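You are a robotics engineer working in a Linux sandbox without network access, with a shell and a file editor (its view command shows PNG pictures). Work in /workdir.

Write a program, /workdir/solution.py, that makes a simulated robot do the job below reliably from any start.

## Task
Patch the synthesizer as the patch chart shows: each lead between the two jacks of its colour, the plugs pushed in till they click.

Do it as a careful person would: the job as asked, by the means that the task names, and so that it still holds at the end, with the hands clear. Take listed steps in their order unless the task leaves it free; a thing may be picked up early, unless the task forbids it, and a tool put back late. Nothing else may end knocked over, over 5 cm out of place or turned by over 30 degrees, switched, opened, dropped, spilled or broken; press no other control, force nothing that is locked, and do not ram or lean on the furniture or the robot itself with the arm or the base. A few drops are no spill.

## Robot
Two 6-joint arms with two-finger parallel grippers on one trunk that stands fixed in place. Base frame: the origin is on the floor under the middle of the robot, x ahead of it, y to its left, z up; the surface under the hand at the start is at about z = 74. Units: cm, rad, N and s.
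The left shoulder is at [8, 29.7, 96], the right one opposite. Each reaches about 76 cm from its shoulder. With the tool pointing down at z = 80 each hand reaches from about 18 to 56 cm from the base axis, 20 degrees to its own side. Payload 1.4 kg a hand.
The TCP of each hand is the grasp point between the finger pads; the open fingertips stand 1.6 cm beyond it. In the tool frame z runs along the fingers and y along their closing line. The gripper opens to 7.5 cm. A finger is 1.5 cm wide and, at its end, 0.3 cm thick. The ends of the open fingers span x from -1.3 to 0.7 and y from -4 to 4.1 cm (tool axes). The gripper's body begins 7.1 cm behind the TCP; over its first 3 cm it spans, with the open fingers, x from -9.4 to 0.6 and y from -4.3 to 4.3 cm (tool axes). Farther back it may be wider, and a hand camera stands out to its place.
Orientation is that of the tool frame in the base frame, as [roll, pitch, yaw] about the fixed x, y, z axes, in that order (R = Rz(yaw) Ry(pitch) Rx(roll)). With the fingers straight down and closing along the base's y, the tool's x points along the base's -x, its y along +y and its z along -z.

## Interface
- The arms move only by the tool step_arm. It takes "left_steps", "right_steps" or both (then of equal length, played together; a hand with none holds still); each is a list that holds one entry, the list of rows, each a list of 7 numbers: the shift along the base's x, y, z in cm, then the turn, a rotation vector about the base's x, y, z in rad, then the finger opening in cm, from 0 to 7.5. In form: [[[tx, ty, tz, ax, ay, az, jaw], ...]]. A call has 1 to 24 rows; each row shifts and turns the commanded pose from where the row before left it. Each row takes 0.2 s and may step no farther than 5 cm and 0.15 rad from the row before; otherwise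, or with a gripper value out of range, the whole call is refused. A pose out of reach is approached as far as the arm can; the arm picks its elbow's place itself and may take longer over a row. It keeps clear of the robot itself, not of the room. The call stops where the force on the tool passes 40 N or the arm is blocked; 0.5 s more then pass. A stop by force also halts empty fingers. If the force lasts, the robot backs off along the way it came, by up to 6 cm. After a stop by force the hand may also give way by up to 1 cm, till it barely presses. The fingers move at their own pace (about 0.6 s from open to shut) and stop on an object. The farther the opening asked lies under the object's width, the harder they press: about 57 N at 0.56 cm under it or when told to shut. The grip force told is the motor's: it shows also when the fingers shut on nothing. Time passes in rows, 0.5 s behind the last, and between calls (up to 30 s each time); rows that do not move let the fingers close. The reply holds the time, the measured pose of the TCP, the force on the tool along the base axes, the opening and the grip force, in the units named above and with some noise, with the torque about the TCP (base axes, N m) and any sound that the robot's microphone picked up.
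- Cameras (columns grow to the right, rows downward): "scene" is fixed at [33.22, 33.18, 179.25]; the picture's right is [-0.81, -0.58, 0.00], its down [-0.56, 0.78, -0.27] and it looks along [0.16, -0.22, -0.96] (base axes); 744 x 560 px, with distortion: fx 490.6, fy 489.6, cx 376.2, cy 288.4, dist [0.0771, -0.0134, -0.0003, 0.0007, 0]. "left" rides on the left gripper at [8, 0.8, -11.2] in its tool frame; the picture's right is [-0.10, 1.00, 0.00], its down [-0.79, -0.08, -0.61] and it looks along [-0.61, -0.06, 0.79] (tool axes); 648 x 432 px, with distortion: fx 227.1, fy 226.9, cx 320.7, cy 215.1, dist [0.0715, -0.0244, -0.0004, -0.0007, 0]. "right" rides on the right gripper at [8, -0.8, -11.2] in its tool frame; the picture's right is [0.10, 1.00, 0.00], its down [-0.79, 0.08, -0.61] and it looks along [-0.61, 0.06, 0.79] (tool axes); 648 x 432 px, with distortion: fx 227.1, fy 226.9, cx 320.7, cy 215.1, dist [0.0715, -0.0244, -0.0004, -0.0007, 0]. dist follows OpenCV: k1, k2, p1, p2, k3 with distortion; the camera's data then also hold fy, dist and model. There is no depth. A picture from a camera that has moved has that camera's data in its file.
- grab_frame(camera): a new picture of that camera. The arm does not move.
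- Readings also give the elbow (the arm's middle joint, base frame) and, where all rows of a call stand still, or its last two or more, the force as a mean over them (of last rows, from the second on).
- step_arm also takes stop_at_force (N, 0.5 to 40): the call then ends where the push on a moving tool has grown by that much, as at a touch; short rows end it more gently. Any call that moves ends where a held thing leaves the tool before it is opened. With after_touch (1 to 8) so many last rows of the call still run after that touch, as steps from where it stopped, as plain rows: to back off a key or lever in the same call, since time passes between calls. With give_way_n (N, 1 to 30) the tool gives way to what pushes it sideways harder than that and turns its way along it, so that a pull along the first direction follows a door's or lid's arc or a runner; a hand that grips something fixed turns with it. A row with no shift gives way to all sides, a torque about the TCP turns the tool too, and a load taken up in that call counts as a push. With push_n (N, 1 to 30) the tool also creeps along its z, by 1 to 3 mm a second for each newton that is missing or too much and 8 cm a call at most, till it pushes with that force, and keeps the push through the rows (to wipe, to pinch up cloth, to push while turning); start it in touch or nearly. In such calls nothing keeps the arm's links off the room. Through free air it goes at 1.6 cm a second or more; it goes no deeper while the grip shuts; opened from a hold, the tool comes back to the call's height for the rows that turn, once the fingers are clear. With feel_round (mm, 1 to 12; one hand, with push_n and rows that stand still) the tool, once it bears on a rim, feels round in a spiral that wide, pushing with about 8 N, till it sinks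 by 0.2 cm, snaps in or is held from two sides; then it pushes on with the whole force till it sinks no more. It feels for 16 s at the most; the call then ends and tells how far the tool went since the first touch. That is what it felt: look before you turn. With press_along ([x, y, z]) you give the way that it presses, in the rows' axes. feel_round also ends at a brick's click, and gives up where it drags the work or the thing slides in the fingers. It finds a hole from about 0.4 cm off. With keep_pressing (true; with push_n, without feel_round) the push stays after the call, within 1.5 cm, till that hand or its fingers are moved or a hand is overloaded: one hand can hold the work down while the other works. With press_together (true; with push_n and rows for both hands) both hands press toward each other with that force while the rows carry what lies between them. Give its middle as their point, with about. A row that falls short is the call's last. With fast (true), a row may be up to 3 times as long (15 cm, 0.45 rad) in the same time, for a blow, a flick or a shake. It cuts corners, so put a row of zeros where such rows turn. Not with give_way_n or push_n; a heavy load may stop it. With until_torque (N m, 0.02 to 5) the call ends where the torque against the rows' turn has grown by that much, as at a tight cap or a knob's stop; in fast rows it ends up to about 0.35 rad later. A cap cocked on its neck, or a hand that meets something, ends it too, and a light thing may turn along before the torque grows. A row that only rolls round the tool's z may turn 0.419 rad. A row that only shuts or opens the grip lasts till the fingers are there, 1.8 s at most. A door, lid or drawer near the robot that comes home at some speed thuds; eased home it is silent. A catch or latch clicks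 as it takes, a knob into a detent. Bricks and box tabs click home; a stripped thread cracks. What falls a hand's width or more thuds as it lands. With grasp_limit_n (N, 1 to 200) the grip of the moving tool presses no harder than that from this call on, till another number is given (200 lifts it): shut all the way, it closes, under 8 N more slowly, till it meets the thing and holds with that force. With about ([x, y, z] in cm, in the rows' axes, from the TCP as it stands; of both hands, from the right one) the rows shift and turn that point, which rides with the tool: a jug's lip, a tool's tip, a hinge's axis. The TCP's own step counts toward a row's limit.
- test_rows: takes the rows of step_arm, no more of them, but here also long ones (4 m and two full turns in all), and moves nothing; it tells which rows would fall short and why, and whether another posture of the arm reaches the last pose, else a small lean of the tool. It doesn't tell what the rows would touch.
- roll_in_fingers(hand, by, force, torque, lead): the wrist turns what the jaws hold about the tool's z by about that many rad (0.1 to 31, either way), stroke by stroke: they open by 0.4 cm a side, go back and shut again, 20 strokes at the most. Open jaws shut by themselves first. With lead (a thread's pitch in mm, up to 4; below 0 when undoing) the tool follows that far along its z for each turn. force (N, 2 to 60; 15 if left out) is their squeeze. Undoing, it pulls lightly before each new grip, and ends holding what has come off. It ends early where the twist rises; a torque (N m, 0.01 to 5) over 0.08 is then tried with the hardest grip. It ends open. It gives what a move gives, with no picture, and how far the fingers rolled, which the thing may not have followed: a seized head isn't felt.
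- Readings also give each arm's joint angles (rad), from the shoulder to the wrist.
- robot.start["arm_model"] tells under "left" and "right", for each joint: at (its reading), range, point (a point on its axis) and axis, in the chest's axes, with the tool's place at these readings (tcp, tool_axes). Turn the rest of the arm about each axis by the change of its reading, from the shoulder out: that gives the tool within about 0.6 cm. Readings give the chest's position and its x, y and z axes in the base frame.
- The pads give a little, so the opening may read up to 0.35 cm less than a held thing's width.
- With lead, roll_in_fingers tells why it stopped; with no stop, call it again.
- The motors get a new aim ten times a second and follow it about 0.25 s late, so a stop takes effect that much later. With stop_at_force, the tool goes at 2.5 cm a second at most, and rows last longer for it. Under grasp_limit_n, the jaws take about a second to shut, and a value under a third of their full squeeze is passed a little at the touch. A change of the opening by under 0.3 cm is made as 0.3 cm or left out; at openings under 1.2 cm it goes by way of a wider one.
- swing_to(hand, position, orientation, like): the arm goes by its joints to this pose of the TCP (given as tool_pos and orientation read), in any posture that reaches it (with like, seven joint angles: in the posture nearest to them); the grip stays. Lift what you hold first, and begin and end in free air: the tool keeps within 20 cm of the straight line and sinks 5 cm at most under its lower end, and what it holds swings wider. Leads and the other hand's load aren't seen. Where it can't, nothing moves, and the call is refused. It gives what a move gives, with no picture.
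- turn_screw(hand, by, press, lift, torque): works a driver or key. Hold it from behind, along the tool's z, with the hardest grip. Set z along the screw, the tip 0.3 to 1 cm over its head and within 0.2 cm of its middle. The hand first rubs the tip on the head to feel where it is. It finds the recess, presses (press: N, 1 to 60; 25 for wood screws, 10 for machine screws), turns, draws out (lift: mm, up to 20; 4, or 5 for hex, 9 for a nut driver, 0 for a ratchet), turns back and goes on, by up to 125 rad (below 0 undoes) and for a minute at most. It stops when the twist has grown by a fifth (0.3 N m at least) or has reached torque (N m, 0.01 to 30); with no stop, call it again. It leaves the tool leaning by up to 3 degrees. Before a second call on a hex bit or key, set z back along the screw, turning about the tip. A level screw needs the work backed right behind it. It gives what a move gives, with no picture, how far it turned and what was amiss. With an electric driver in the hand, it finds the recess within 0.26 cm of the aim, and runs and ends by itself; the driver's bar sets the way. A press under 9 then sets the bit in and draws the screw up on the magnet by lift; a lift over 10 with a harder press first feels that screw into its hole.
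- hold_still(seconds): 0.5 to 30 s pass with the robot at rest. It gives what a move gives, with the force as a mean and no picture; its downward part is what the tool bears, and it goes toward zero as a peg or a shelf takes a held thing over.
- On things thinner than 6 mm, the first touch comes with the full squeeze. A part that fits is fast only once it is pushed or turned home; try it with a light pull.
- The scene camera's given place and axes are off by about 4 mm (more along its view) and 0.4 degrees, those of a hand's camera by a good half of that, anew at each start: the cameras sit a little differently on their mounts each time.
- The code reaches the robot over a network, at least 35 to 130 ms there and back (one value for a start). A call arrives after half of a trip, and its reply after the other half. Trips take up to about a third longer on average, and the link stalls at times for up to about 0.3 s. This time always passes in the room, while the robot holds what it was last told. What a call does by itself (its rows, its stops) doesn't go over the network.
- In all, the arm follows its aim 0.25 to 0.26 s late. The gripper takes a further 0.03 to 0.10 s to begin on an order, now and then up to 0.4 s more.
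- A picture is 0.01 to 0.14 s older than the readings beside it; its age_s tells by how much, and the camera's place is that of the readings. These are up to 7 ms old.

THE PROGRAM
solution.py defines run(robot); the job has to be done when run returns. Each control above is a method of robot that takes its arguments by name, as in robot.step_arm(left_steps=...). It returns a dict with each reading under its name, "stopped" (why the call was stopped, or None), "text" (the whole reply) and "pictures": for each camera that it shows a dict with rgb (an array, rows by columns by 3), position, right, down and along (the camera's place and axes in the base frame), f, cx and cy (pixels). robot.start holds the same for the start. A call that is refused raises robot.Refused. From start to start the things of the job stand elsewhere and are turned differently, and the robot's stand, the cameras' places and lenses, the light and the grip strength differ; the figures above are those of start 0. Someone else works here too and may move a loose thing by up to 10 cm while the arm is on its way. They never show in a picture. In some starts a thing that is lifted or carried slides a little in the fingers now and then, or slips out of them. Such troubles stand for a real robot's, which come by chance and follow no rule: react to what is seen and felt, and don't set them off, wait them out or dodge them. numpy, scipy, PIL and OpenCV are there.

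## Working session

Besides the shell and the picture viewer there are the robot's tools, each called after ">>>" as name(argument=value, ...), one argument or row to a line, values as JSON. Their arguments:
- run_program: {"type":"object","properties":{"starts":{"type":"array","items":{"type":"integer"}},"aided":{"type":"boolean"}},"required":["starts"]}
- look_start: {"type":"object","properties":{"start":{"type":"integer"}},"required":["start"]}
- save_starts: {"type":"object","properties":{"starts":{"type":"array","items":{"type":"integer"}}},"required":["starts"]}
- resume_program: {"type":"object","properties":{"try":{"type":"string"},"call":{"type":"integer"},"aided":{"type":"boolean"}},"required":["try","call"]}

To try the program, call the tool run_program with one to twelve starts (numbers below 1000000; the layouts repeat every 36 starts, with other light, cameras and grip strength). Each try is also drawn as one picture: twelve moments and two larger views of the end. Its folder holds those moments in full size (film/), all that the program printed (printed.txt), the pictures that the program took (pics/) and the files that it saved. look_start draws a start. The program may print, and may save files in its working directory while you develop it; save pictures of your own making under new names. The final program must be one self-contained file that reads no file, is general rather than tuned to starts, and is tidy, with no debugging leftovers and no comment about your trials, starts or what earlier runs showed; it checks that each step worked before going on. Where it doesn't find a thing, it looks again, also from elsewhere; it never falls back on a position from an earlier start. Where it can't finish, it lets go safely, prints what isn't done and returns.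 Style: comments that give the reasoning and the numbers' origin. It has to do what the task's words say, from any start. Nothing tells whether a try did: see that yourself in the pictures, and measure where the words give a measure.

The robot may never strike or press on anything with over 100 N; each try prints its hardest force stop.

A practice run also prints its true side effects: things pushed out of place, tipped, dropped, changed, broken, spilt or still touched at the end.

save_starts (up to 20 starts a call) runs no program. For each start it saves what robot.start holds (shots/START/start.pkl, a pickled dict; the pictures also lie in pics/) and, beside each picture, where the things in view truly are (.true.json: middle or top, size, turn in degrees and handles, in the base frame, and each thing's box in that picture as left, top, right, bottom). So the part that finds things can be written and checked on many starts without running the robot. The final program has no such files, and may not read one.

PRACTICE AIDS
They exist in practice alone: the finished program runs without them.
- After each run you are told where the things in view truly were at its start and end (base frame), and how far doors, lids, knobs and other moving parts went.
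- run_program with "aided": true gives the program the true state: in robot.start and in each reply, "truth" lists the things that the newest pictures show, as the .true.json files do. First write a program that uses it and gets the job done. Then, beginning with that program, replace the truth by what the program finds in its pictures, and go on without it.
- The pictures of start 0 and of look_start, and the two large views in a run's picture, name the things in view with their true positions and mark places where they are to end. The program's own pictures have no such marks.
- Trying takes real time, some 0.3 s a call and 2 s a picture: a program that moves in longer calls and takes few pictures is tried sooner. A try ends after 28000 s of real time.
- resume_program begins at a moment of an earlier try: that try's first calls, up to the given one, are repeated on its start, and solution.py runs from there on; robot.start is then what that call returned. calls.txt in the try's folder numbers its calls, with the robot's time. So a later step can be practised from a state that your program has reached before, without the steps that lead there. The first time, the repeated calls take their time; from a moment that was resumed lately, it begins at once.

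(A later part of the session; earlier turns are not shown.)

```bash
cd /workdir && sed -n 330,620p src/h_job.py; cat dbg.py
```

```text
        views, guess, axes = [rig.look(hand), rig.look(helper)], hand.plug.under(hand.pose), hand.pose.R
        plug, rating = fit_plug([HeldSight(view, colour, guess.middle, (0, 3.8)) for view in views], guess,
                                doubts([0.5, 0.1, 0.5], [0.2, 0.02, 0.2], axes, axes))
        trace(views, [(plug, rating)] * len(views), guess)
        log('inspected', round(rating, 2), hand.pose.local(plug.tip), hand.plug.tip, plug.way @ axes, hand.plug.way)
        rig.go({helper: aside})
        if made_out(colour, rating):
            hand.plug = flat(plug.under(hand.pose.inverse()), hand.midline)
        if angle(hand.plug.way, barrel_grip(self.lean_for(hand, colour)).way) > rad(15):
            raise BadGrip('the plug has swivelled in the fingers')

    # ------------------------------------------------------------ plugging in

    def panel_view(self, hand):
        """A picture of the hand's camera, its pose set right by the jacks in view."""
        view = self.rig.look(hand)
        seen = fit_panel(view, self.panel, (0.5, 0.02), self.face)
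        if seen:
            hand.drift = seen[0].pose * view.pose.inverse()
        log('drift', len(seen[1]) if seen else 'no panel', hand.drift.at(hand.pose.p) - hand.pose.p)
        view = view.moved(hand.drift * view.pose)
        view.tool = hand.drift * view.tool
        return view

    def push(self, hand):
        """Pushes the plug down, and harder once it is in the hole. True once it has clicked.
        From 0.5 cm above the panel 10 N take it 1.5 cm down or more in the hole, 1 cm at most beside it."""
        start = hand.pose.p
        for force, sinks in ((10, 1.25), (20, 1.6), (27, 0)):
            self.rig.press(hand, force, 7)
            moved = hand.pose.p - start
            log('push', force, round(-moved[2], 2))
            if 'snap' in self.rig.heard:
                return True
            self.check_holds()
            if norm(moved[:2]) > 0.7:
                raise Trouble('the plug gives way in the fingers')
            if self.rig.stopped or -moved[2] < sinks:
                break
        return False

    def push_anew(self, hand, tip):
        """A plug that is well in stands by itself. If it goes no farther, the fingertips have met
        the panel or a cable, or it is wedged askew: the fingers take it anew and higher up."""
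        rig = self.rig
        standing = by_tip(hand.drift.inverse().at(tip), -UP)
        for rise in (0.6, 0.3):
            rig.press(hand, 1, 4)
            rig.grip(hand, 2.2)
            pose = hand.pose.shifted(rise * UP)
            rig.go({hand: pose}, speed=3)
            rig.settle(hand, pose, 0.15)
            hand.plug = flat(standing.under(hand.pose.inverse()), hand.midline)
            rig.grip(hand, 0)
            self.check_holds()
            rig.press(hand, 27, 12)
            log('pushed again', rig.heard)
            if 'snap' in rig.heard:
                return True
        return False

    def peck(self, hand, colour, spot):
        """Sets the tip down on the jack till it goes in. True once it has clicked.
        Each descent is long and straight, as friction makes the tip wander where a joint turns back."""
        rig, outward = self.rig, rot_z(bearing(hand.name, spot))
        overshoot = outward @ [0.1, 0, 0]    # the arm yields outward as it bears on the panel
        hand.drift = SAME
        for offset in PECKS:
            target = spot + outward @ [*offset, 0]
            rig.go({hand: upright(hand, hand.plug, hand.drift.inverse().at(target + 4 * UP))}, speed=10)
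            for height in (2, 0.5):
                view = self.panel_view(hand)
                if height == 2:
                    self.follow_slide(hand, colour, view)
                error = target - overshoot + height * UP - view.tool.at(hand.plug.tip)
                rig.go({hand: hand.aim.shifted(error)}, speed=5)
            if self.push(hand):
                log('PECK snap', offset, ((hand.drift * hand.pose).at(hand.plug.tip) - spot) @ outward)
                return True
            view = self.panel_view(hand)
            tip = view.tool.at(hand.plug.tip)
            depth = spot[2] - tip[2]
            log('PECK', offset, (tip - spot) @ outward, 'last error', error @ outward)
            if depth > 1.2:
                return self.push_anew(hand, spot - depth * UP)
            # The tip lies on the panel, which tells what the camera can't: its place along the line of sight.
            overshoot += 0.6 * (tip - target) * [1, 1, 0]
            ray = tip - view.pose.p
            hand.plug = Plug(hand.plug.middle + ray * depth / ray[2] @ view.tool.R, hand.plug.way)
        return False

    def insert(self, hand, colour):
        rig, helper = self.rig, self.other(hand)
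        jack = max((jack for jack in self.patch[colour] if jack not in self.seated),
                   key=lambda jack: norm(self.spot(jack) - shoulder(hand.name)))
        spot, heading = self.spot(jack), bearing(hand.name, self.spot(jack))
        if hand.pose.p[2] > 115 and helper.hold:
            rig.go({hand: Pose(spot + 45 * UP - 4 * level(heading), tool(heading, rad(80))),
                    helper: beside(helper, spot, 8, 106, 70)})
            rig.go({hand: placed(tool(heading, rad(45)), hand.plug.tip, spot + 19 * UP),
                    helper: beside(helper, spot, 12, 92, 35)})
        elif self.doubted:
            self.inspect(hand, colour, spot)
        aside = beside(helper, spot, 16, 87.5, 10) if helper.hold else waiting(helper)
        rig.go({hand: upright(hand, hand.plug, spot + 9 * UP), helper: aside})
        if not (self.follow_synthesizer(rig.look(hand)) or self.follow_synthesizer(rig.look())):
            raise Trouble('the jacks are not to be seen')
        if norm(self.spot(jack) - spot) > 2:
            return
        self.doubted = True
        if not self.peck(hand, colour, self.spot(jack)):
            raise Trouble(f'the plug does not click into {jack_name(jack)}')
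        self.seated[jack], self.doubted = colour, False
        rig.press(hand, 1, 4)
        self.release(hand, 2.8)
        # Up till the cable is out from between the fingers.
        clear = [hand.aim.shifted(16 * UP - back * level(heading)) for back in (0, 3, 6, 9)]
        rig.go({hand: first_reachable(hand, clear)}, speed=10)

    def check_seated(self, colour):
        """Strikes from the list the plugs that don't show in their jacks. While one hand holds a
        lead, the other looks only for that lead's first plug."""
        rig, free = self.rig, [hand for hand in self.hands if not hand.hold]
        shown = {jack: 0 for jack in self.seated if len(free) == 2 or self.seated[jack] == colour}
        if not (free and shown):
            return
        middle = np.mean([self.spot(jack) for jack in shown], 0)
        for hand in free:
            other = self.other(hand)
            if other.hold:
                rig.go({other: beside(other, middle, 15, 94, 20)})
            else:
                park(rig, other)
            for pose in filter(None, (viewpoint(hand, middle, SIDE[hand.name] * twist, lean, 35)
                                      for twist, lean in ((0.3, 15), (0, 40), (-0.7, 30)))):
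                rig.go({hand: pose}, straight=False, bows={hand: 4 * UP})
                self.follow_synthesizer(rig.look(hand))
                view = self.panel_view(hand)
                log('shown', {jack: round(standing(view, self.seated[jack], self.spot(jack)), 1) for jack in shown})
                shown = {jack: max(shown[jack], standing(view, self.seated[jack], self.spot(jack))) for jack in shown}
        loose = [jack for jack in shown if shown[jack] < 0.4]
        for jack in loose:
            print(f'the {self.seated.pop(jack)} plug has come out of {jack_name(jack)}')
        rig.popped = len(free) < 2 and not loose

    def unplug(self, colour):
        """Draws a lead's first plug again: its second one can be caught only while it hangs."""
        rig, hand = self.rig, self.inserters(colour)[0]
        jack = next(jack for jack in self.patch[colour] if jack in self.seated)
        grip, spot = barrel_grip(self.lean_for(hand, colour)), self.spot(jack) - PIN_LENGTH * UP
        park(rig, self.other(hand))
        hand.jaw, hand.plug = 3, grip
        rig.go({hand: upright(hand, grip, spot + 20 * UP)}, straight=False, bows={hand: 8 * UP})
        rig.go({hand: upright(hand, grip, spot + 6 * UP)})
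        hand.drift = SAME
        self.panel_view(hand)
        pose = upright(hand, grip, hand.drift.inverse().at(spot))
        rig.go({hand: pose}, speed=5)
        rig.settle(hand, pose, 0.15)
        rig.grip(hand, 0)
        if not between(hand.width, ON_BARREL):
            self.release(hand, 3)
            raise Trouble('the fingers missed the barrel')
        hand.hold = 'barrel'
        del self.seated[jack]
        popped = rig.popped
        rig.go({hand: hand.aim.shifted(7 * UP)}, speed=3)
        rig.popped = popped

    # ------------------------------------------------------------ one lead

    def step(self, colour):
        """Does what comes next for this lead, going by what the hands hold."""
        self.check_holds()
        holds = {hand.hold: hand for hand in self.hands}
        busy = self.busy()
        first_in = any(jack in self.seated for jack in self.patch[colour])
        inserters = self.inserters(colour)
        if not busy:
            (self.unplug if first_in else self.pick)(colour)
        elif 'barrel' in holds and (first_in or 'pin' in holds):
            self.insert(holds['barrel'], colour)
        elif len(busy) == 2:
            self.let_go(holds.get('across') or inserters[0], colour)
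        elif 'pin' in holds and (first_in or holds[None] in inserters):
            self.take(holds[None], colour)
        else:
            self.catch(busy[0], colour)

    def recover(self):
        """Finds out what the hands still hold and takes them clear of the work."""
        rig = self.rig
        rig.wait(1)
        for hand in self.hands:
            if not (hand.hold and hand.width > ON_PIN[0]):
                self.release(hand, max(hand.jaw, 3))
            pose = hand.pose.shifted(np.clip(93 - hand.pose.p[2], 0, 9) * UP)
            if hand.pose.p[2] < 92 and hand.leeway(pose) > 0.02:
                rig.move({hand: pose}, speed=8)

    def put_down(self, colour):
        """Lets one plug go: to hang from the other hand, to lie by the plug that is in, or on the table."""
        rig = self.rig
        hand = min(self.busy(), key=lambda hand: hand.hold == 'pin')
        spots = [self.spot(jack) for jack in self.patch[colour] if jack in self.seated]
        try:
            if self.other(hand).hold:
                return self.let_go(hand, colour)
            park(rig, self.other(hand))
            if spots:
                rig.go({hand: beside(hand, spots[0], 13, 92, 10)})
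            else:
                spot = self.panel.at([0, SIDE[hand.name] * (HALF + 8), TABLE - PANEL_Z])
                for lean, height in ((60, 40), (15, 7)):
                    R = tool(bearing(hand.name, spot), rad(lean))
                    rig.go({hand: placed(R, hand.plug.middle, spot + height * UP)}, speed=10)
        except Trouble as trouble:
            print(f'{colour} lead: {trouble}')
        self.release(hand, 5)
        park(rig, hand)

    def is_patched(self, colour):
        return all(jack in self.seated for jack in self.patch[colour])

    def patch_lead(self, colour):
        """Steps on till the lead is in. A step that fails thrice is undone by letting a plug go."""
        self.troubles = total = 0
        checked = False
        while not self.is_patched(colour):
            try:
                mark(self, colour)
                if self.rig.popped and not checked:
                    self.check_seated(colour)
                checked = self.rig.popped
                self.step(colour)
                self.troubles = 0
            except Trouble as trouble:
                print(f'{colour} lead: {trouble}')
                self.troubles, total = self.troubles + 1, total + 1
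                self.recover()
                if total > 8:
                    return
                if self.busy() and (self.troubles > 2 or isinstance(trouble, BadGrip)):
                    self.put_down(colour)
                    self.troubles = 0

    # ------------------------------------------------------------ the whole patch

    def open_leads(self):
        """Near rows first, so that no cable has sunk over a jack that is still to be used."""
        left = [colour for colour in self.patch if not self.is_patched(colour)]
        return sorted(left, key=lambda colour: (-sum(row for _, row in self.patch[colour]), colour == 'white'))

    def prepare(self):
        for last in (False, False, True):
            try:
                self.panel, self.face = survey(self.rig)
                self.patch = self.read_patch()
                return
            except Trouble as trouble:
                if last:
                    raise
                print(f'{trouble}; looking again')

    def patch_all(self):
        tries = dict.fromkeys(self.patch, 0)
        while self.open_leads():
            colour = min(self.open_leads(), key=tries.get)
            tries[colour] += 1
            if tries[colour] > 3:
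                return
            self.patch_lead(colour)
            while self.busy():
                self.put_down(colour)
            if self.rig.popped:
                self.check_seated(None)


def run(robot):
    job = Job(Rig(robot))
    try:
        job.prepare()
        job.patch_all()
    except (Trouble, robot.Refused) as trouble:
        print(f'stopped: {trouble}')
    park(job.rig)
    if not job.patch:
        print('not done: no lead is patched')
    for colour in job.open_leads():
        print(f'not done: the {colour} lead,', ' to '.join(jack_name(jack) for jack in job.patch[colour]))
import sys,pickle,time,os
sys.path.insert(0,'/workdir')
import numpy as np
np.set_printoptions(precision=2,suppress=True,linewidth=170)
class Wrap:
    """logs every call to log.txt"""
    def __init__(s,robot):
        s.r=robot; s.start=robot.start; s.Refused=robot.Refused; s.n=0; s.f=open('log.txt','w',buffering=1); s.truth=robot.start.get('truth'); s.t=0
        sys.stdout=s.f
    def __getattr__(s,name):
        def f(**kw):
            r=getattr(s.r,name)(**kw); s.n+=1
            if 'truth' in r: s.truth=r['truth']
            if 't' in r:
                s.t=r['t']
                ex={k[:40]:str(v)[:130] for k,v in r.items() if not any(k.endswith(e) for e in ['tool_pos','orientation','ft_force','wrist_torque','grip_width','grasp_force','joint angles','elbow',"tool's z of",'mean force']) and k not in ('text','t','pictures','truth','chest position','chest axes') and v is not None}
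                hs=[h for h in ('left','right') if h+'_steps' in kw] or ['left','right']
                print(f"  #{s.n} {r['t']}",*[f"{h[0]}:{r[h+'_tool_pos']} F{r[h+'_ft_force']} w{r[h+'_grip_width']}" for h in hs],{k:v for k,v in kw.items() if 'steps' not in k} or '',ex or '')
            else: print(f'  #{s.n}',name,kw)
            return r
        return f
def say(*a): print(*a,file=sys.__stdout__); print(*a)
def save(obj,name): pickle.dump(obj,open(name,'wb'))
def state(rig,robot,name,*more):
    save((robot.n,{n:{k:v for k,v in h.__dict__.items()} for n,h in rig.hands.items()},rig.scene_pose,more),name+'.pkl'); print('STATE',name,robot.n)
def restore(robot,f):
    import core
    n,hs,sp,more=pickle.load(open(f,'rb'))
    rig=object.__new__(core.Rig); rig.robot=robot; rig.scene_pose=sp; rig.hands={}; robot.n=n
    for k,d in hs.items(): h=object.__new__(core.Hand); h.__dict__=d; rig.hands[k]=h
    return (rig,)+more
def precal(rig,k):
    p,hs,rig.scene_pose=pickle.load(open(f'/workdir/cal{k}.pkl','rb'))
    for n,(o,m) in hs.items(): rig.hands[n].offsets,rig.hands[n].mount=o,m
    return p
def plugs(robot,colour):
    return sorted([np.array(t['centre']) for t in robot.truth if t['name']==colour+' plug'],key=lambda c:c[2])
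def startno(): return int(os.getcwd().split('start')[-1])
def keep(view,name):
    import cv2
    save((view.pose,{k:v for k,v in view.picture.items()},getattr(view,'reading',None),getattr(getattr(view,'hand',None),'name',None)),name+'.view')
def getview(f):
    import core
    pose,pic,reading,hand=pickle.load(open(f,'rb')); v=core.View(pic,pose); v.reading=reading; v.handname=hand; return v
def tile(ims,cols,out):
    import cv2
    H=max(i.shape[0] for i in ims); W=max(i.shape[1] for i in ims)
    ims=[cv2.copyMakeBorder(np.ascontiguousarray(i),0,H-i.shape[0],0,W-i.shape[1],0) for i in ims]
    while len(ims)%cols: ims.append(np.zeros_like(ims[0]))
    cv2.imwrite(out,np.vstack([np.hstack(ims[k:k+cols]) for k in range(0,len(ims),cols)])[...,::-1],[1,90])
def draw(im,view,plug,k=1,col=(0,255,255),off=(0,0)):
    import core,cv2
    s=object.__new__(core.Sight); s.view=view
    for u in (core.RIM@s.anchors(plug.middle[None],plug.way[None]))[0]:
        cv2.circle(im,tuple(int(round(x)) for x in ((u-off+.5)*k-.5)*16),8 if k<2 else 14,col,-1,cv2.LINE_AA,4)
def zoom(view,plugs,text='',half=50,k=3):
    import cv2
    c=np.clip(view.pixel(plugs[0].middle+plugs[0].way*0.9),half,np.array(view.rgb.shape[1::-1])-half).astype(int)-half
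    im=cv2.resize(view.rgb[c[1]:c[1]+2*half,c[0]:c[0]+2*half],None,fx=k,fy=k,interpolation=cv2.INTER_CUBIC)
    for p,col in zip(plugs,[(0,255,255),(255,255,0),(255,0,0)]): draw(im,view,p,k,col,c)
    cv2.putText(im,text,(3,12),0,0.42,(255,255,0),1); return im
def loadpic(f):
    import json,cv2
    p=json.load(open(f[:-4]+'.json')); p['rgb']=cv2.imread(f)[...,::-1].copy(); return p
ZOOMS=[]
def hook(robot):
    import core
    def trace(views,fits,guess):
        for v,(p,r) in zip(views,fits):
            ZOOMS.append(zoom(v,[p],f'#{robot.n} {v.hand.name[0] if v.hand else "s"} {r:.2f}',45,2.5))
            os.makedirs('z',exist_ok=True); import cv2; cv2.imwrite(f'z/{robot.n:04d}_{len(ZOOMS):03d}.jpg',ZOOMS[-1][...,::-1])
    core.trace=trace; core.mark=lambda job,c: dump(job,robot,c)
def dump(job,robot,name):
    r=job.rig.robot; job.rig.robot=None
    os.makedirs('st',exist_ok=True); save((robot.n,job),f'st/{robot.n}.pkl'); job.rig.robot=r; print('STATE',name,robot.n,[(h.name,h.hold) for h in job.hands],'t',robot.t,'real',round(time.time()-T0))
def undump(robot,f):
    n,job=pickle.load(open(f,'rb')); job.rig.robot=robot; robot.n=n; return job
T0=time.time()
def quick(robot,k):
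    import core
    rig=core.Rig(robot); job=core.Job(rig); job.panel=precal(rig,k); job.chart=pickle.load(open(f'/workdir/data/{k}_chartpose.pkl','rb'))
    job.face=pickle.load(open(f'/workdir/data/{k if k<12 else 1}_face.pkl','rb'))
    job.patch=dict(red=[(0,0),(1,2)],yellow=[(0,1),(3,0)],green=[(0,2),(2,2)],blue=[(1,1),(4,1)],pink=[(1,0),(2,0)],purple=[(2,1),(4,0)],orange=[(3,1),(5,2)],white=[(5,0),(4,2)])
    for n in rig.grey: rig.grey[n]=core.table_chroma(getview(f'/workdir/data/{k}_{n if n=="scene" else n+"0"}.view'),job.panel)
    return job
def picat(spec,n):
    import glob
    d='/workdir/runs/'+spec.replace('.','_start')
    pics=[f for f in sorted(glob.glob(d+'/pics/*.png'),key=lambda f:int(f.split('/')[-1].split('_')[0])) if '/000_' not in f]
    calls=[int(l.split()[0]) for l in open(d+'/calls.txt') if 'grab_frame' in l]
    k=next((i for i,c in enumerate(calls) if c>=int(n)),len(calls)-1)
    return pics[k] if len(pics)==len(calls) else (pics[k],len(pics),len(calls))
```

```bash
cd /workdir && cat z1.py pp.py hov.py seg.sh ev.sh; python3 z1.py 'runs/030_start*' | cut -c1-200 | head -150
```

```text
import sys,glob,re,numpy as np
rows=[]
for d in sorted(sum([glob.glob(a) for a in sys.argv[1:]],[])):
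    cur=[];pos=[];last=None;col=''
    for l in open(d+'/log.txt'):
        if l.startswith('STATE'): col=l.split()[1]
        m=re.match(r'  #(\d+) [\d.]+ ([lr]):\[([^\]]*)\]',l)
        if m:
            p=np.array(eval(m.group(3))); n=int(m.group(1))
            if 'push_n' not in l: last=p; h=m.group(2)
            else: now=p
        if l.startswith('push '):
            sh=np.array([6,30 if h=='l' else -30]); o=(last[:2]-sh)/np.linalg.norm(last[:2]-sh); dd=now[:2]-last[:2]
            cur.append((float(l.split()[2]),dd@o,dd@[-o[1],o[0]]))
        if l.startswith('PECK'):
            v=re.findall(r'\[([^\]]*)\]',l)[0]
            rows.append((cur[0][0],f"{d[5:].replace('_start','.'):7s}#{n:<4d}{col[:3]} {h} "+' | '.join(f'{a:4.2f} {b:5.2f} {c:5.2f}' for a,b,c in cur).ljust(52)+(' SNAP ' if 'snap' in l else ' ---- ')+v)); cur=[]
for r in sorted(rows): print(r[1])
# pictures taken at given call numbers: pp.py dir:n,n,n dir:n ...
import sys,glob,re,cv2
from dbg import tile
ims=[]
for a in sys.argv[1:]:
    if ':' not in a: continue
    d,ns=a.split(':'); d='runs/'+d.replace('.','_start')
    pics=[f for f in sorted(glob.glob(d+'/pics/*.png'),key=lambda f:int(f.split('/')[-1].split('_')[0])) if '/000_' not in f]
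    calls=[int(l.split()[0]) for l in open(d+'/calls.txt') if 'grab_frame' in l]
    for n in ns.split(','):
        k=next((i for i,c in enumerate(calls) if c>=int(n)),len(calls)-1); im=cv2.imread(pics[k])[...,::-1].copy()
        if 'scene' not in pics[k]: im=im[:330,100:540].copy()
        else: im=im[130:460,150:590].copy()
        cv2.putText(im,f'{a.split(":")[0]} #{calls[k]} {pics[k].split("_")[-1][0]}',(3,14),0,0.5,(255,255,0),1); ims.append(im)
tile(ims,min(4,len(ims)),'v/a.jpg')
# last hover picture of each first (or second) insertion
import sys,glob,re,cv2
from dbg import *
which=sys.argv[1]; ims=[]
for spec in sys.argv[2:]:
    d='runs/'+spec.replace('.','_start'); L=open(d+'/log.txt').read().split('\n'); n=0; first=False; last=None; ev=[]
    for l in L:
        m=re.match(r'  #(\d+)',l)
        if m:
            n=int(m.group(1))
            if 'grab_frame' in l: last=n
            if ("'pop'" in l or 'left the tool' in l) and ev: ev[-1][3]='POP'
        if l.startswith('STATE'): first="'pin'" in l and "'barrel'" in l; col=l.split()[1]
        if l.startswith('PECK snap') or l.startswith('pushed again snap'): ev.append([last,first,col,''])
    for n,first,col,pop in ev:
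        if first!=(which=='1'): continue
        im=cv2.imread(picat(spec,n))[...,::-1][110:400,120:520]; im=np.uint8(255*(im/255.)**0.65); im=cv2.resize(im,None,fx=0.66,fy=0.66,interpolation=cv2.INTER_AREA)
        cv2.putText(im,f'{spec} #{n} {pop}',(3,14),0,0.5,(255,0,0) if pop else (255,255,0),2 if pop else 1); ims.append(im)
tile(ims,7,'v/a.jpg')
#!/bin/bash
# seg.sh run.start from to
awk -v a=$2 -v b=$3 '/^  #/{n=substr($1,2)+0} n>=a&&n<=b' runs/${1/./_start}/log.txt | sed -E "s/ F\[[^]]*\]//g; s/, 'press_along': \[0, 0, -1\]//; s/  +/ /g; s/grab_frame \{'camera': '(.)[a-z]*'\}/pic \1/" | cut -c1-${4:-170}
#!/bin/bash
# events only
for d in "$@"; do echo -n "== ${d##*start}"
grep -E "^STATE|lead:|come out|^PECK|^pushed|^caught|^inspected|stopped': '[^s]|force on|heard': '[^s]|out of reach|not done|^stopped|again" $d/log.txt | awk '/^STATE/{if($2!=c){printf "\n[%s #%s t%d] ",substr($2,1,3),$3,$(NF-2)}; c=$2; n=$3; next} /^caught/{if($2<0.45)printf "c%s ",$2; next} /^PECK snap/{printf "S "; next} /^PECK/{printf "p"; next} /^  #/{s=$0; sub(/.*(stopped|heard|out of reach)/,"",s); match($0,/(heard|stopped|out of reach).*/); printf "<%s %s> ",$1,substr($0,RSTART,70); next} {s=$0; gsub(/ +/," ",s); printf "<#%s %s> ",n,substr(s,1,70)}'; echo; done
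030.47 #633 whi r 0.03 -0.00  0.01                                     ----  0.23 -0.2   1.1 
030.47 #617 whi r 0.11 -0.04 -0.04                                     ---- 0.6  0.12 0.87
030.44 #479 whi r 0.21 -0.04 -0.01                                     ---- -0.16 -0.06  0.45
030.48 #309 red r 0.22 -0.08  0.04                                     ---- -0.12 -0.09  0.3 
030.43 #517 whi r 0.23 -0.08 -0.09                                     ---- -0.13 -0.07  0.36
030.48 #552 whi r 0.26 -0.04 -0.05                                     ---- -0.02 -0.01  0.39
030.48 #92  gre r 0.27 -0.06  0.04                                     ---- -0.15 -0.03  0.41
030.46 #380 red r 0.31 -0.02  0.02                                     ---- -0.07 -0.16  0.3 
030.37 #192 ora r 0.33  0.01  0.03                                     ----  0.06 -0.16  0.3 
030.48 #129 gre r 0.34 -0.03 -0.03                                     ---- -0.04  0.    0.27
030.48 #676 yel r 0.34 -0.07  0.07                                     ---- -0.06 -0.01  0.4 
030.37 #318 red r 0.36 -0.03 -0.02                                     ----  0.09 -0.13  0.18
030.48 #443 blu r 0.37 -0.05  0.05                                     ---- -0.04 -0.07  0.39
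030.37 #289 red r 0.38 -0.03  0.02                                     ---- -0.08 -0.15  0.25
030.37 #451 blu r 0.38 -0.12 -0.04                                     ---- -0.04  0.07  0.08
030.39 #879 pin r 0.40 -0.02  0.02                                     ----  0.09 -0.12  0.37
030.44 #386 blu r 0.40 -0.04  0.02                                     ----  0.07 -0.03  0.16
030.37 #843 pin r 0.42 -0.04 -0.02                                     ---- -0.03  0.03  0.16
030.48 #818 pur r 0.42  0.00  0.05                                     ---- -0.28 -0.2   0.36
030.37 #407 blu r 0.43 -0.00 -0.02                                     ----  0.06 -0.04  0.16
030.45 #788 pin r 0.43 -0.03  0.03                                     ---- -0.09 -0.08  0.3 
030.48 #215 ora r 0.43 -0.01  0.06                                     ---- -0.05 -0.02  0.19
030.39 #476 whi r 0.45 -0.09 -0.01                                     ---- -0.04 -0.02  0.21
030.44 #779 pin r 0.45 -0.03 -0.01                                     ---- -0.16  0.07  0.17
030.44 #772 pin r 0.46 -0.05  0.01                                     ---- -0.09 -0.11  0.05
030.37 #850 pin r 0.47 -0.06  0.03                                     ----  0.01 -0.02  0.07
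030.39 #93  gre r 0.47 -0.03  0.02                                     ---- -0.14 -0.16  0.25
030.37 #725 pur r 0.48 -0.03 -0.02                                     ---- -0.11 -0.09  0.16
030.37 #414 blu r 0.49 -0.02 -0.01                                     ---- -0.02  0.03  0.15
030.38 #238 gre r 0.50 -0.06  0.11                                     ---- -0.17 -0.    0.13
030.42 #145 gre r 0.50 -0.09  0.01                                     ---- -0.07 -0.15  0.15
030.46 #343 red r 0.50 -0.11 -0.00                                     ---- -0.17  0.08  0.06
030.43 #567 whi r 0.51 -0.08 -0.02                                     ---- 0.12 0.03 0.12
030.37 #622 yel r 0.52 -0.09  0.03                                     ---- -0.17 -0.04  0.19
030.39 #964 pin r 0.52  0.08  0.01                                     ----  0.24 -0.07  0.18
030.47 #664 whi r 0.52 -0.08  0.00                                     ---- -0.09  0.02  0.05
030.48 #348 red r 0.52 -0.02 -0.03                                     ---- -0.22 -0.26  0.08
030.37 #522 whi r 0.53 -0.07 -0.02                                     ---- -0.08 -0.09  0.22
030.39 #971 pin r 0.53 -0.09 -0.00                                     ---- -0.04  0.27  0.14
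030.40 #604 blu l 0.53  0.04  0.00                                     ---- 0.05 0.03 0.23
030.40 #804 whi r 0.53 -0.07 -0.01                                     ---- 0.19 0.01 0.1 
030.37 #888 pin r 0.54 -0.01  0.00                                     ---- -0.03  0.2   0.11
030.40 #573 blu l 0.54 -0.02  0.01                                     ---- -0.42  0.09  0.17
030.47 #164 gre r 0.54  0.05 -0.02                                     ----  0.14 -0.22  0.11
030.48 #369 red r 0.55 -0.05 -0.02                                     ---- 0.4  0.05 0.05
030.47 #100 gre r 0.56 -0.01 -0.06                                     ---- -0.07 -0.01 -0.05
030.47 #136 gre r 0.56 -0.04 -0.03                                     ---- 0.09 0.01 0.16
030.39 #507 whi r 0.57  0.06  0.02                                     ----  0.19 -0.07 -0.03
030.40 #552 blu l 0.57 -0.09  0.03                                     ----  0.07 -0.07  0.07
030.43 #581 whi r 0.57 -0.09  0.02                                     ----  0.05 -0.21  0.  
030.47 #143 gre r 0.57 -0.04 -0.00                                     ---- -0.46  0.05  0.08
030.37 #444 blu r 0.58 -0.09 -0.03                                     ---- -0.06 -0.   -0.13
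030.37 #629 yel r 0.58 -0.04 -0.01                                     ----  0.05 -0.01  0.03
030.40 #479 blu l 0.58  0.03  0.05                                     ---- -0.17  0.03  0.11
030.40 #783 whi r 0.58 -0.08 -0.02                                     ---- -0.18 -0.04  0.07
030.45 #802 pin r 0.58  0.01 -0.05                                     ---- -0.23  0.35  0.13
030.47 #647 whi r 0.58 -0.03  0.08                                     ---- 0.41 0.02 0.04
030.48 #480 blu r 0.58 -0.08 -0.01                                     ---- 0.03 0.04 0.07
030.38 #245 gre r 0.59 -0.11 -0.01                                     ---- 0.08 0.02 0.08
030.38 #401 red r 0.59  0.03  0.01                                     ---- -0.07 -0.04  0.04
030.47 #671 whi r 0.59 -0.04  0.02                                     ----  0.08 -0.03  0.08
030.39 #514 whi r 0.60 -0.02  0.01                                     ----  0.09  0.08 -0.13
030.42 #507 whi r 0.60 -0.08 -0.04                                     ---- -0.15 -0.04  0.01
030.42 #521 whi r 0.60 -0.06  0.05                                     ---- 0.29 0.02 0.01
030.42 #907 pin r 0.60 -0.07 -0.02                                     ----  0.01 -0.04  0.12
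030.46 #350 red r 0.60 -0.11 -0.05                                     ---- 0.06 0.05 0.13
030.47 #171 gre r 0.60 -0.02 -0.05                                     ---- -0.63  0.08  0.04
030.39 #950 pin r 0.61 -0.05 -0.00                                     ---- -0.11 -0.04  0.03
030.37 #881 pin r 0.62 -0.01 -0.01                                     ---- -0.12 -0.17  0.05
030.40 #514 blu l 0.62 -0.00  0.04                                     ----  0.38 -0.04  0.09
030.40 #790 whi r 0.62 -0.06  0.04                                     ---- -0.15 -0.07 -0.02
030.44 #219 ora r 0.62 -0.03 -0.01                                     ---- -0.14 -0.12 -0.02
030.48 #876 pur r 0.62  0.16  0.04                                     ----  0.17 -0.04  0.03
030.39 #865 pin r 0.63 -0.03 -0.02                                     ---- -0.02 -0.04  0.03
030.39 #985 pin r 0.64 -0.10 -0.07                                     ---- -0.48  0.02  0.02
030.43 #560 whi r 0.64 -0.12  0.02                                     ---- -0.22 -0.05 -0.12
030.47 #129 gre r 0.64 -0.08  0.01                                     ---- -0.17 -0.03  0.06
030.48 #362 red r 0.64 -0.12  0.04                                     ---- -0.54  0.07  0.05
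030.48 #591 whi r 0.64 -0.03  0.05                                     ---- -0.02 -0.06  0.04
030.48 #883 pur r 0.64 -0.04 -0.05                                     ---- -0.05  0.2   0.08
030.47 #202 gre r 0.65 -0.04  0.06                                     ---- -0.02  0.08  0.12
030.39 #788 pin r 0.66 -0.01 -0.00                                     ---- -0.12 -0.04  0.05
030.40 #486 blu l 0.66 -0.01  0.00                                     ----  0.18 -0.09 -0.05
030.42 #500 whi r 0.66 -0.09  0.04                                     ---- -0.07 -0.05 -0.12
030.42 #528 whi r 0.66 -0.17 -0.02                                     ---- 0.02 0.26 0.02
030.47 #640 whi r 0.66 -0.11  0.04                                     ---- -0.66  0.05 -0.01
030.48 #598 whi r 0.67 -0.05  0.05                                     ---- 0.13 0.02 0.03
030.37 #551 whi r 0.68 -0.05  0.03                                     ----  0.03 -0.02  0.09
030.40 #493 blu l 0.68  0.07  0.00                                     ----  0.11  0.31 -0.01
030.40 #811 whi r 0.68 -0.02 -0.04                                     ---- -0.04  0.29 -0.02
030.42 #514 whi r 0.68 -0.08  0.01                                     ---- -0.21  0.03 -0.04
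030.46 #516 blu l 0.68  0.35 -0.04                                     ---- 0.47 0.13 0.01
030.39 #978 pin r 0.69 -0.02 -0.01                                     ----  0.01 -0.26  0.05
030.42 #535 whi r 0.69 -0.03  0.01                                     ---- -0.06 -0.31  0.01
030.43 #553 whi r 0.69 -0.01 -0.07                                     ----  0.02  0.05 -0.01
030.45 #774 pin r 0.69  0.09  0.08                                     ----  0.34  0.05 -0.16
030.39 #992 pin r 0.70 -0.05  0.03                                     ----  0.53  0.04 -0.01
030.42 #840 pin r 0.70 -0.06 -0.03                                     ---- -0.2  -0.02  0.08
030.48 #952 pur r 0.70  0.18  0.01                                     ----  0.23 -0.   -0.09
030.40 #818 whi r 0.71 -0.09  0.01                                     ----  0.1  -0.3  -0.01
030.42 #854 pin r 0.72 -0.02  0.10                                     ----  0.01  0.21 -0.04
030.48 #1117pin r 0.72 -0.08  0.02                                     ---- -0.01 -0.09  0.24
030.37 #755 pur r 0.73 -0.05  0.07                                     ---- -0.25 -0.11  0.12
030.37 #762 pur r 0.73  0.01 -0.02                                     ----  0.28  0.17 -0.09
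030.40 #538 blu l 0.73  0.02  0.05                                     ----  0.1  -0.01  0.05
030.40 #580 blu l 0.73  0.17  0.02                                     ----  0.58 -0.07 -0.02
030.40 #797 whi r 0.73  0.02 -0.01                                     ---- -0.12 -0.01  0.02
030.47 #150 gre r 0.73 -0.01 -0.01                                     ----  0.28  0.03 -0.11
030.47 #178 gre r 0.73 -0.01  0.03                                     ----  0.72 -0.07  0.03
030.43 #574 whi r 0.74 -0.05  0.04                                     ---- -0.    0.21 -0.01
030.45 #460 whi l 0.74 -0.06  0.04                                     ---- 0.   0.1  0.01
030.40 #559 blu l 0.75 -0.01 -0.04                                     ---- 0.04 0.2  0.03
030.45 #781 pin r 0.75  0.06 -0.01                                     ----  0.01 -0.03 -0.17
030.47 #603 whi r 0.75 -0.05 -0.04                                     ---- -0.1  -0.02 -0.09
030.40 #507 blu l 0.76  0.03 -0.00                                     ---- -0.52  0.1  -0.14
030.40 #531 blu l 0.76 -0.00 -0.01                                     ----  0.03  0.04 -0.04
030.47 #157 gre r 0.76 -0.07 -0.04                                     ----  0.1   0.11 -0.05
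030.47 #492 blu l 0.76 -0.07  0.05                                     ----  0.04 -0.42  0.02
030.48 #1131pin r 0.76 -0.03 -0.01                                     ---- -0.12  0.1  -0.08
030.48 #1166pin r 0.76 -0.02  0.01                                     ---- 0.57 0.04 0.05
030.48 #721 yel r 0.76 -0.07 -0.01                                     ---- -0.09  0.04  0.02
030.40 #465 blu l 0.77  0.05  0.00                                     ----  0.17  0.11 -0.13
030.40 #472 blu l 0.77 -0.03  0.01                                     ---- -0.01 -0.02 -0.05
030.46 #523 blu l 0.77  0.62  0.03                                     ----  0.59 -0.15 -0.07
030.38 #408 red r 0.78 -0.06 -0.01                                     ---- -0.06  0.06 -0.04
030.39 #795 pin r 0.78  0.01  0.07                                     ----  0.07 -0.12  0.14
030.39 #943 pin r 0.78  0.04  0.02                                     ---- -0.    0.06 -0.12
030.42 #900 pin r 0.78 -0.02 -0.01                                     ---- -0.02  0.06 -0.11
030.46 #476 blu l 0.78 -0.01 -0.01                                     ---- -0.09  0.13 -0.11
030.48 #1138pin r 0.78 -0.05  0.07                                     ----  0.08 -0.06  0.16
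030.48 #825 pur r 0.78 -0.05 -0.01                                     ----  0.12  0.1  -0.18
030.48 #904 pur r 0.78  0.15  0.06                                     ---- 0.31 0.03 0.1 
030.39 #893 pin r 0.79  0.03  0.06                                     ---- -0.5  -0.42  0.6 
030.44 #290 red r 0.79  0.03  0.02                                     ----  0.   -0.02 -0.  
030.48 #1159pin r 0.79 -0.06 -0.03                                     ---- -0.46  0.15 -0.06
030.48 #355 red r 0.79  0.06 -0.03                                     ----  0.27  0.16 -0.07
030.48 #714 yel r 0.79 -0.02  0.05                                     ----  0.   -0.01 -0.14
030.45 #795 pin r 0.80  0.08  0.01                                     ----  0.24 -0.11 -0.  
030.39 #957 pin r 0.81 -0.04  0.00                                     ---- -0.19 -0.01 -0.22
030.42 #826 pin r 0.81  0.01  0.00                                     ---- -0.03  0.02  0.08
030.48 #122 gre r 0.81  0.00 -0.01                                     ---- -0.09 -0.02 -0.21
030.48 #855 pur r 0.81  0.14  0.06                                     ----  0.26  0.06 -0.12
030.47 #195 gre r 0.82 -0.03  0.02                                     ---- -0.08 -0.01 -0.08
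030.48 #1124pin r 0.82 -0.06 -0.01                                     ---- -0.07  0.    0.08
030.39 #858 pin r 0.83 -0.01 -0.01                                     ----  0.07 -0.05 -0.22
030.47 #952 pin l 0.83 -0.08 -0.05                                     ---- -0.09  0.02 -0.  
030.48 #450 blu r 0.83 -0.03  0.01                                     ---- -0.06 -0.16  0.03
030.48 #959 pur r 0.83 -0.01 -0.00                                     ---- -0.1   0.05 -0.13
030.40 #545 blu l 0.85  0.01  0.01                                     ---- -0.12  0.12 -0.12
030.40 #566 blu l 0.85  0.03 -0.02                                     ----  0.   -0.22 -0.16
```

```bash
cd /workdir && cat > w1.py <<'E'
# per insertion: number of pecks, first or second, hand, slide, lean
import sys,glob,re,numpy as np
from collections import Counter
tot={}
for d in sorted(sum([glob.glob(a) for a in sys.argv[1:]],[])):
    out=[];cur=None
    for l in open(d+'/log.txt'):
        if l.startswith('STATE'):
            if cur and cur['n']: out.append(cur)
            p=l.split(); cur=dict(col=p[1][:3],first="'pin'" in l and "'barrel'" in l,hand='l' if "('left', 'barrel')" in l else 'r',n=0,ok=False,call=p[2])
        if l.startswith('PECK'):
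            cur['n']+=1
            if 'snap' in l: cur['ok']=True
        if l.startswith('pushed again') and 'snap' in l: cur['ok']=True; cur['again']=1
    if cur and cur['n']: out.append(cur)
    print(d[5:].replace('_start','.'),' '.join(f"{c['col']}{1 if c['first'] else 2}{c['hand']}:{c['n']}{'' if c['ok'] else 'X'}{'a' if 'again' in c else ''}" for c in out))
    for c in out: tot.setdefault((c['first'],c['col']=='whi'),[]).append(c['n'] if c['ok'] else 9)
for k,v in sorted(tot.items()): print('first' if k[0] else 'second','white' if k[1] else 'other',sorted(Counter(v).items()))
E
python3 w1.py 'runs/030_start*'; python3 w1.py 'runs/029_start*'; python3 w1.py 'runs/028_start*'; grep -h misfits runs/030_start*/log.txt
```

```text
030.36 
030.37 gre1r:1 gre2r:1 ora1r:2 ora2r:1 red1r:2 red2r:2 blu1r:3 blu2r:3 whi1r:2 whi2r:2 yel1r:3 yel2r:1 pur1r:2 pur2r:3a pin1r:3 pin2r:3
030.38 gre1r:1 gre2r:3 ora1l:1 ora2l:1 red1r:3 red2r:1 blu1l:1 blu2l:1 whi1r:1 whi2r:1 yel1l:1 yel2l:1 pur1l:1 pur2l:1
030.39 gre1r:3 gre2r:1 ora1l:1 ora2l:1 red1l:1 red2l:1 blu1l:1 blu2l:1 whi1r:2 whi2r:3 yel1l:1 yel2l:1 pur1r:1a pur2r:1a pin1r:3X pin1r:1 pin2r:7X pin2r:8X pin2r:1
030.40 gre1r:1 gre2r:1a ora1r:1 ora2r:1X ora2r:1X ora2r:1 red1r:1 red2r:1 blu1l:1 blu2l:8X blu2l:8X blu2l:3X blu1l:2 blu2l:1 whi1r:7 whi2r:1a yel1l:1 yel2l:1
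030.42 gre1r:1 gre2r:2 ora1l:1 ora2l:1a red1r:1a red2r:1 blu1l:1 blu2l:1 whi1r:7 whi2r:1a yel1l:1 yel2l:1 pur1l:1a pur2l:1 pin1r:7a pin2r:3a
030.43 gre1r:1a gre2r:1 ora1l:2 ora2l:1 red1r:1 red2r:1 blu1l:1 blu2l:1X blu2l:1 whi1r:2 whi2r:7a yel1l:1 yel2l:1 pur1l:1 pur2l:1 pin1r:1a pin2r:1a
030.44 gre1r:1 gre2r:1 ora1r:1 ora2r:2 red1r:2 red2r:1 blu1r:2 blu2r:1 whi1r:2 whi2r:1 yel1l:1 yel2l:1 pur1r:2 pur2r:1 pin1r:3 pin2r:1
030.45 gre1r:1 gre2r:1 ora1l:1a ora2l:1 red1l:1 red2l:1 blu1l:1 blu2l:1 whi1l:2 whi2l:1a yel1l:1 yel2l:1 pur1l:1 pur2l:1a pin1r:1 pin2r:6a
030.46 gre1r:1a gre2r:1 ora1r:1 ora2r:1a red1r:3 red2r:2 blu1l:1 blu2l:2X blu2l:4X
030.47 gre1r:3 gre2r:8X gre2r:3 ora1l:1 ora2l:1 red1l:1 red2l:1 blu1l:1 blu2l:3 whi1r:1a whi2r:8X whi2r:3a yel1l:1 yel2l:1 pur1l:1 pur2l:1a pin1l:3 pin2l:1
030.48 gre1r:2 gre2r:3 ora1r:2 ora2r:1 red1r:2a red2r:5 blu1r:3 blu2r:2 whi1r:2a whi2r:3 yel1r:2a yel2r:3 pur1r:3 pur2r:8X pur2r:1X pur2r:3X pur1r:1 pur2r:1 pin1r:8X
second other [(1, 53), (2, 5), (3, 9), (5, 1), (6, 1), (9, 14)]
second white [(1, 5), (2, 1), (3, 3), (7, 1), (9, 1)]
first other [(1, 48), (2, 12), (3, 11), (7, 1), (9, 2)]
first white [(1, 2), (2, 6), (7, 2)]
029.0 pin1r:1 pin2r:1 pur1l:1 pur2l:1 yel1l:2a yel2l:1 whi1r:1a whi2r:1 blu1l:1
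029.1 gre1r:3X
029.10 pin1r:1 pin2r:8X pin2r:1X pin2r:3X
029.11 gre1r:2 gre2r:2 ora1l:1 ora2l:1 red1l:1 red2l:1 whi1r:1 whi2r:2a blu1l:1
029.2 pin1r:1 pin2r:3X pin2r:1 pur1l:1 pur2l:1 yel1l:1 yel2l:1 whi1r:1 whi2r:1
029.3 gre1r:1 gre2r:1 ora1l:1 ora2l:1a red1l:2 red2l:1 whi1r:1a whi2r:5X
029.4 pin1r:1 pin2r:2 pur1r:1a
029.5 
029.6 pin1r:1 pin2r:1 pur1l:1
029.7 gre1r:1 gre2r:1 ora1l:1 ora2l:1 red1r:1 red2r:1a whi1r:1a whi2r:1 blu1l:1
029.8 pin1r:2
029.9 gre1r:1 gre2r:4a ora1l:2 ora2l:1 red1l:1
second other [(1, 16), (2, 2), (4, 1), (9, 4)]
second white [(1, 3), (2, 1), (9, 1)]
first other [(1, 22), (2, 5), (9, 1)]
first white [(1, 5)]
028.0 
misfits [0.2 1.9 1.3 0.8 3.1 0.6 3.3 0.7 0.7 0.2 1.  0.3 0.8] [18, 18, 15, 18, 18, 16, 15, 18, 15, 18, 18, 18, 15]
misfits [0.2 1.9 2.1 0.7 3.5 0.5 4.5 0.9 0.7 0.3 1.2 0.8 0.5] [18, 18, 16, 18, 18, 15, 15, 18, 15, 18, 18, 18, 15]
misfits [0.2 1.8 2.1 0.8 3.8 0.6 4.4 0.9 0.4 0.3 0.9 0.6 0.6] [18, 18, 16, 18, 18, 16, 15, 18, 15, 18, 18, 18, 15]
misfits [0.1 0.5 0.2 0.3 1.2 0.8 1.7 0.4 0.6 0.7 0.5 1.  0.4] [18, 16, 15, 18, 18, 17, 16, 17, 16, 17, 18, 18, 15]
misfits [0.1 0.9 0.8 0.7 0.8 0.5 1.1 0.5 0.7 0.8 0.8 0.5 0.7] [18, 17, 15, 18, 18, 18, 15, 17, 15, 18, 18, 18, 15]
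misfits [0.1 0.9 1.  0.6 1.  0.3 0.8 0.3 0.8 0.5 0.6 0.4 0.8] [18, 17, 15, 18, 18, 18, 15, 17, 15, 18, 18, 18, 15]
misfits [0.1 1.  1.4 1.4 0.8 0.5 1.1 0.3 0.9 0.6 0.6 0.4 1.3] [18, 17, 15, 18, 18, 18, 15, 17, 15, 18, 18, 18, 15]
misfits [0.1 0.6 0.4 0.5 1.1 0.5 0.6 0.7 0.6 0.5 0.8 0.7 0.8] [18, 18, 15, 18, 18, 18, 15, 18, 15, 18, 18, 18, 15]
misfits [0.2 0.4 0.9 0.4 0.9 1.1 0.4 0.3 1.3 0.3 0.4 0.4 0.3] [18, 18, 15, 18, 18, 18, 15, 18, 16, 18, 18, 18, 15]
misfits [0.1 1.6 1.3 1.  0.7 4.  0.7 0.8 0.7 1.2 0.9 0.5] [18, 17, 15, 18, 18, 15, 18, 15, 18, 17, 18, 15]
misfits [0.1 0.6 0.6 1.4 0.6 2.3 0.3 0.7 0.8 0.8 0.9 0.3] [18, 18, 15, 18, 18, 15, 18, 15, 18, 17, 18, 15]
misfits [0.7 0.6 0.6 0.6 1.1 0.4 0.6 0.5 0.8 1.8 0.8 0.6] [17, 15, 18, 18, 18, 15, 18, 15, 18, 18, 18, 15]
misfits [0.2 0.5 0.8 0.9 1.7 0.4 0.3 0.6 1.3 0.4 0.4 0.7 0.9] [18, 18, 14, 18, 18, 17, 15, 18, 17, 17, 16, 15, 15]
misfits [0.2 0.8 1.3 0.5 0.4 0.3 0.7 0.9 0.7 0.6 0.8] [18, 17, 15, 18, 17, 15, 15, 18, 16, 18, 15]
misfits [0.5 0.8 0.9 1.1 0.3 0.3 1.3 0.5 0.4 0.5 0.5] [18, 14, 18, 18, 14, 17, 16, 18, 18, 17, 15]
misfits [0.2 0.5 0.9 0.9 0.9 0.4 0.4 1.4 1.  0.3 1.5 0.5 1.5] [18, 18, 15, 18, 18, 18, 15, 18, 15, 18, 18, 18, 15]
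misfits [0.1 1.  0.6 0.7 1.5 0.8 0.8 0.6 0.8 0.6 0.9 0.6 0.8] [18, 18, 15, 18, 18, 14, 15, 18, 17, 17, 18, 18, 15]
```

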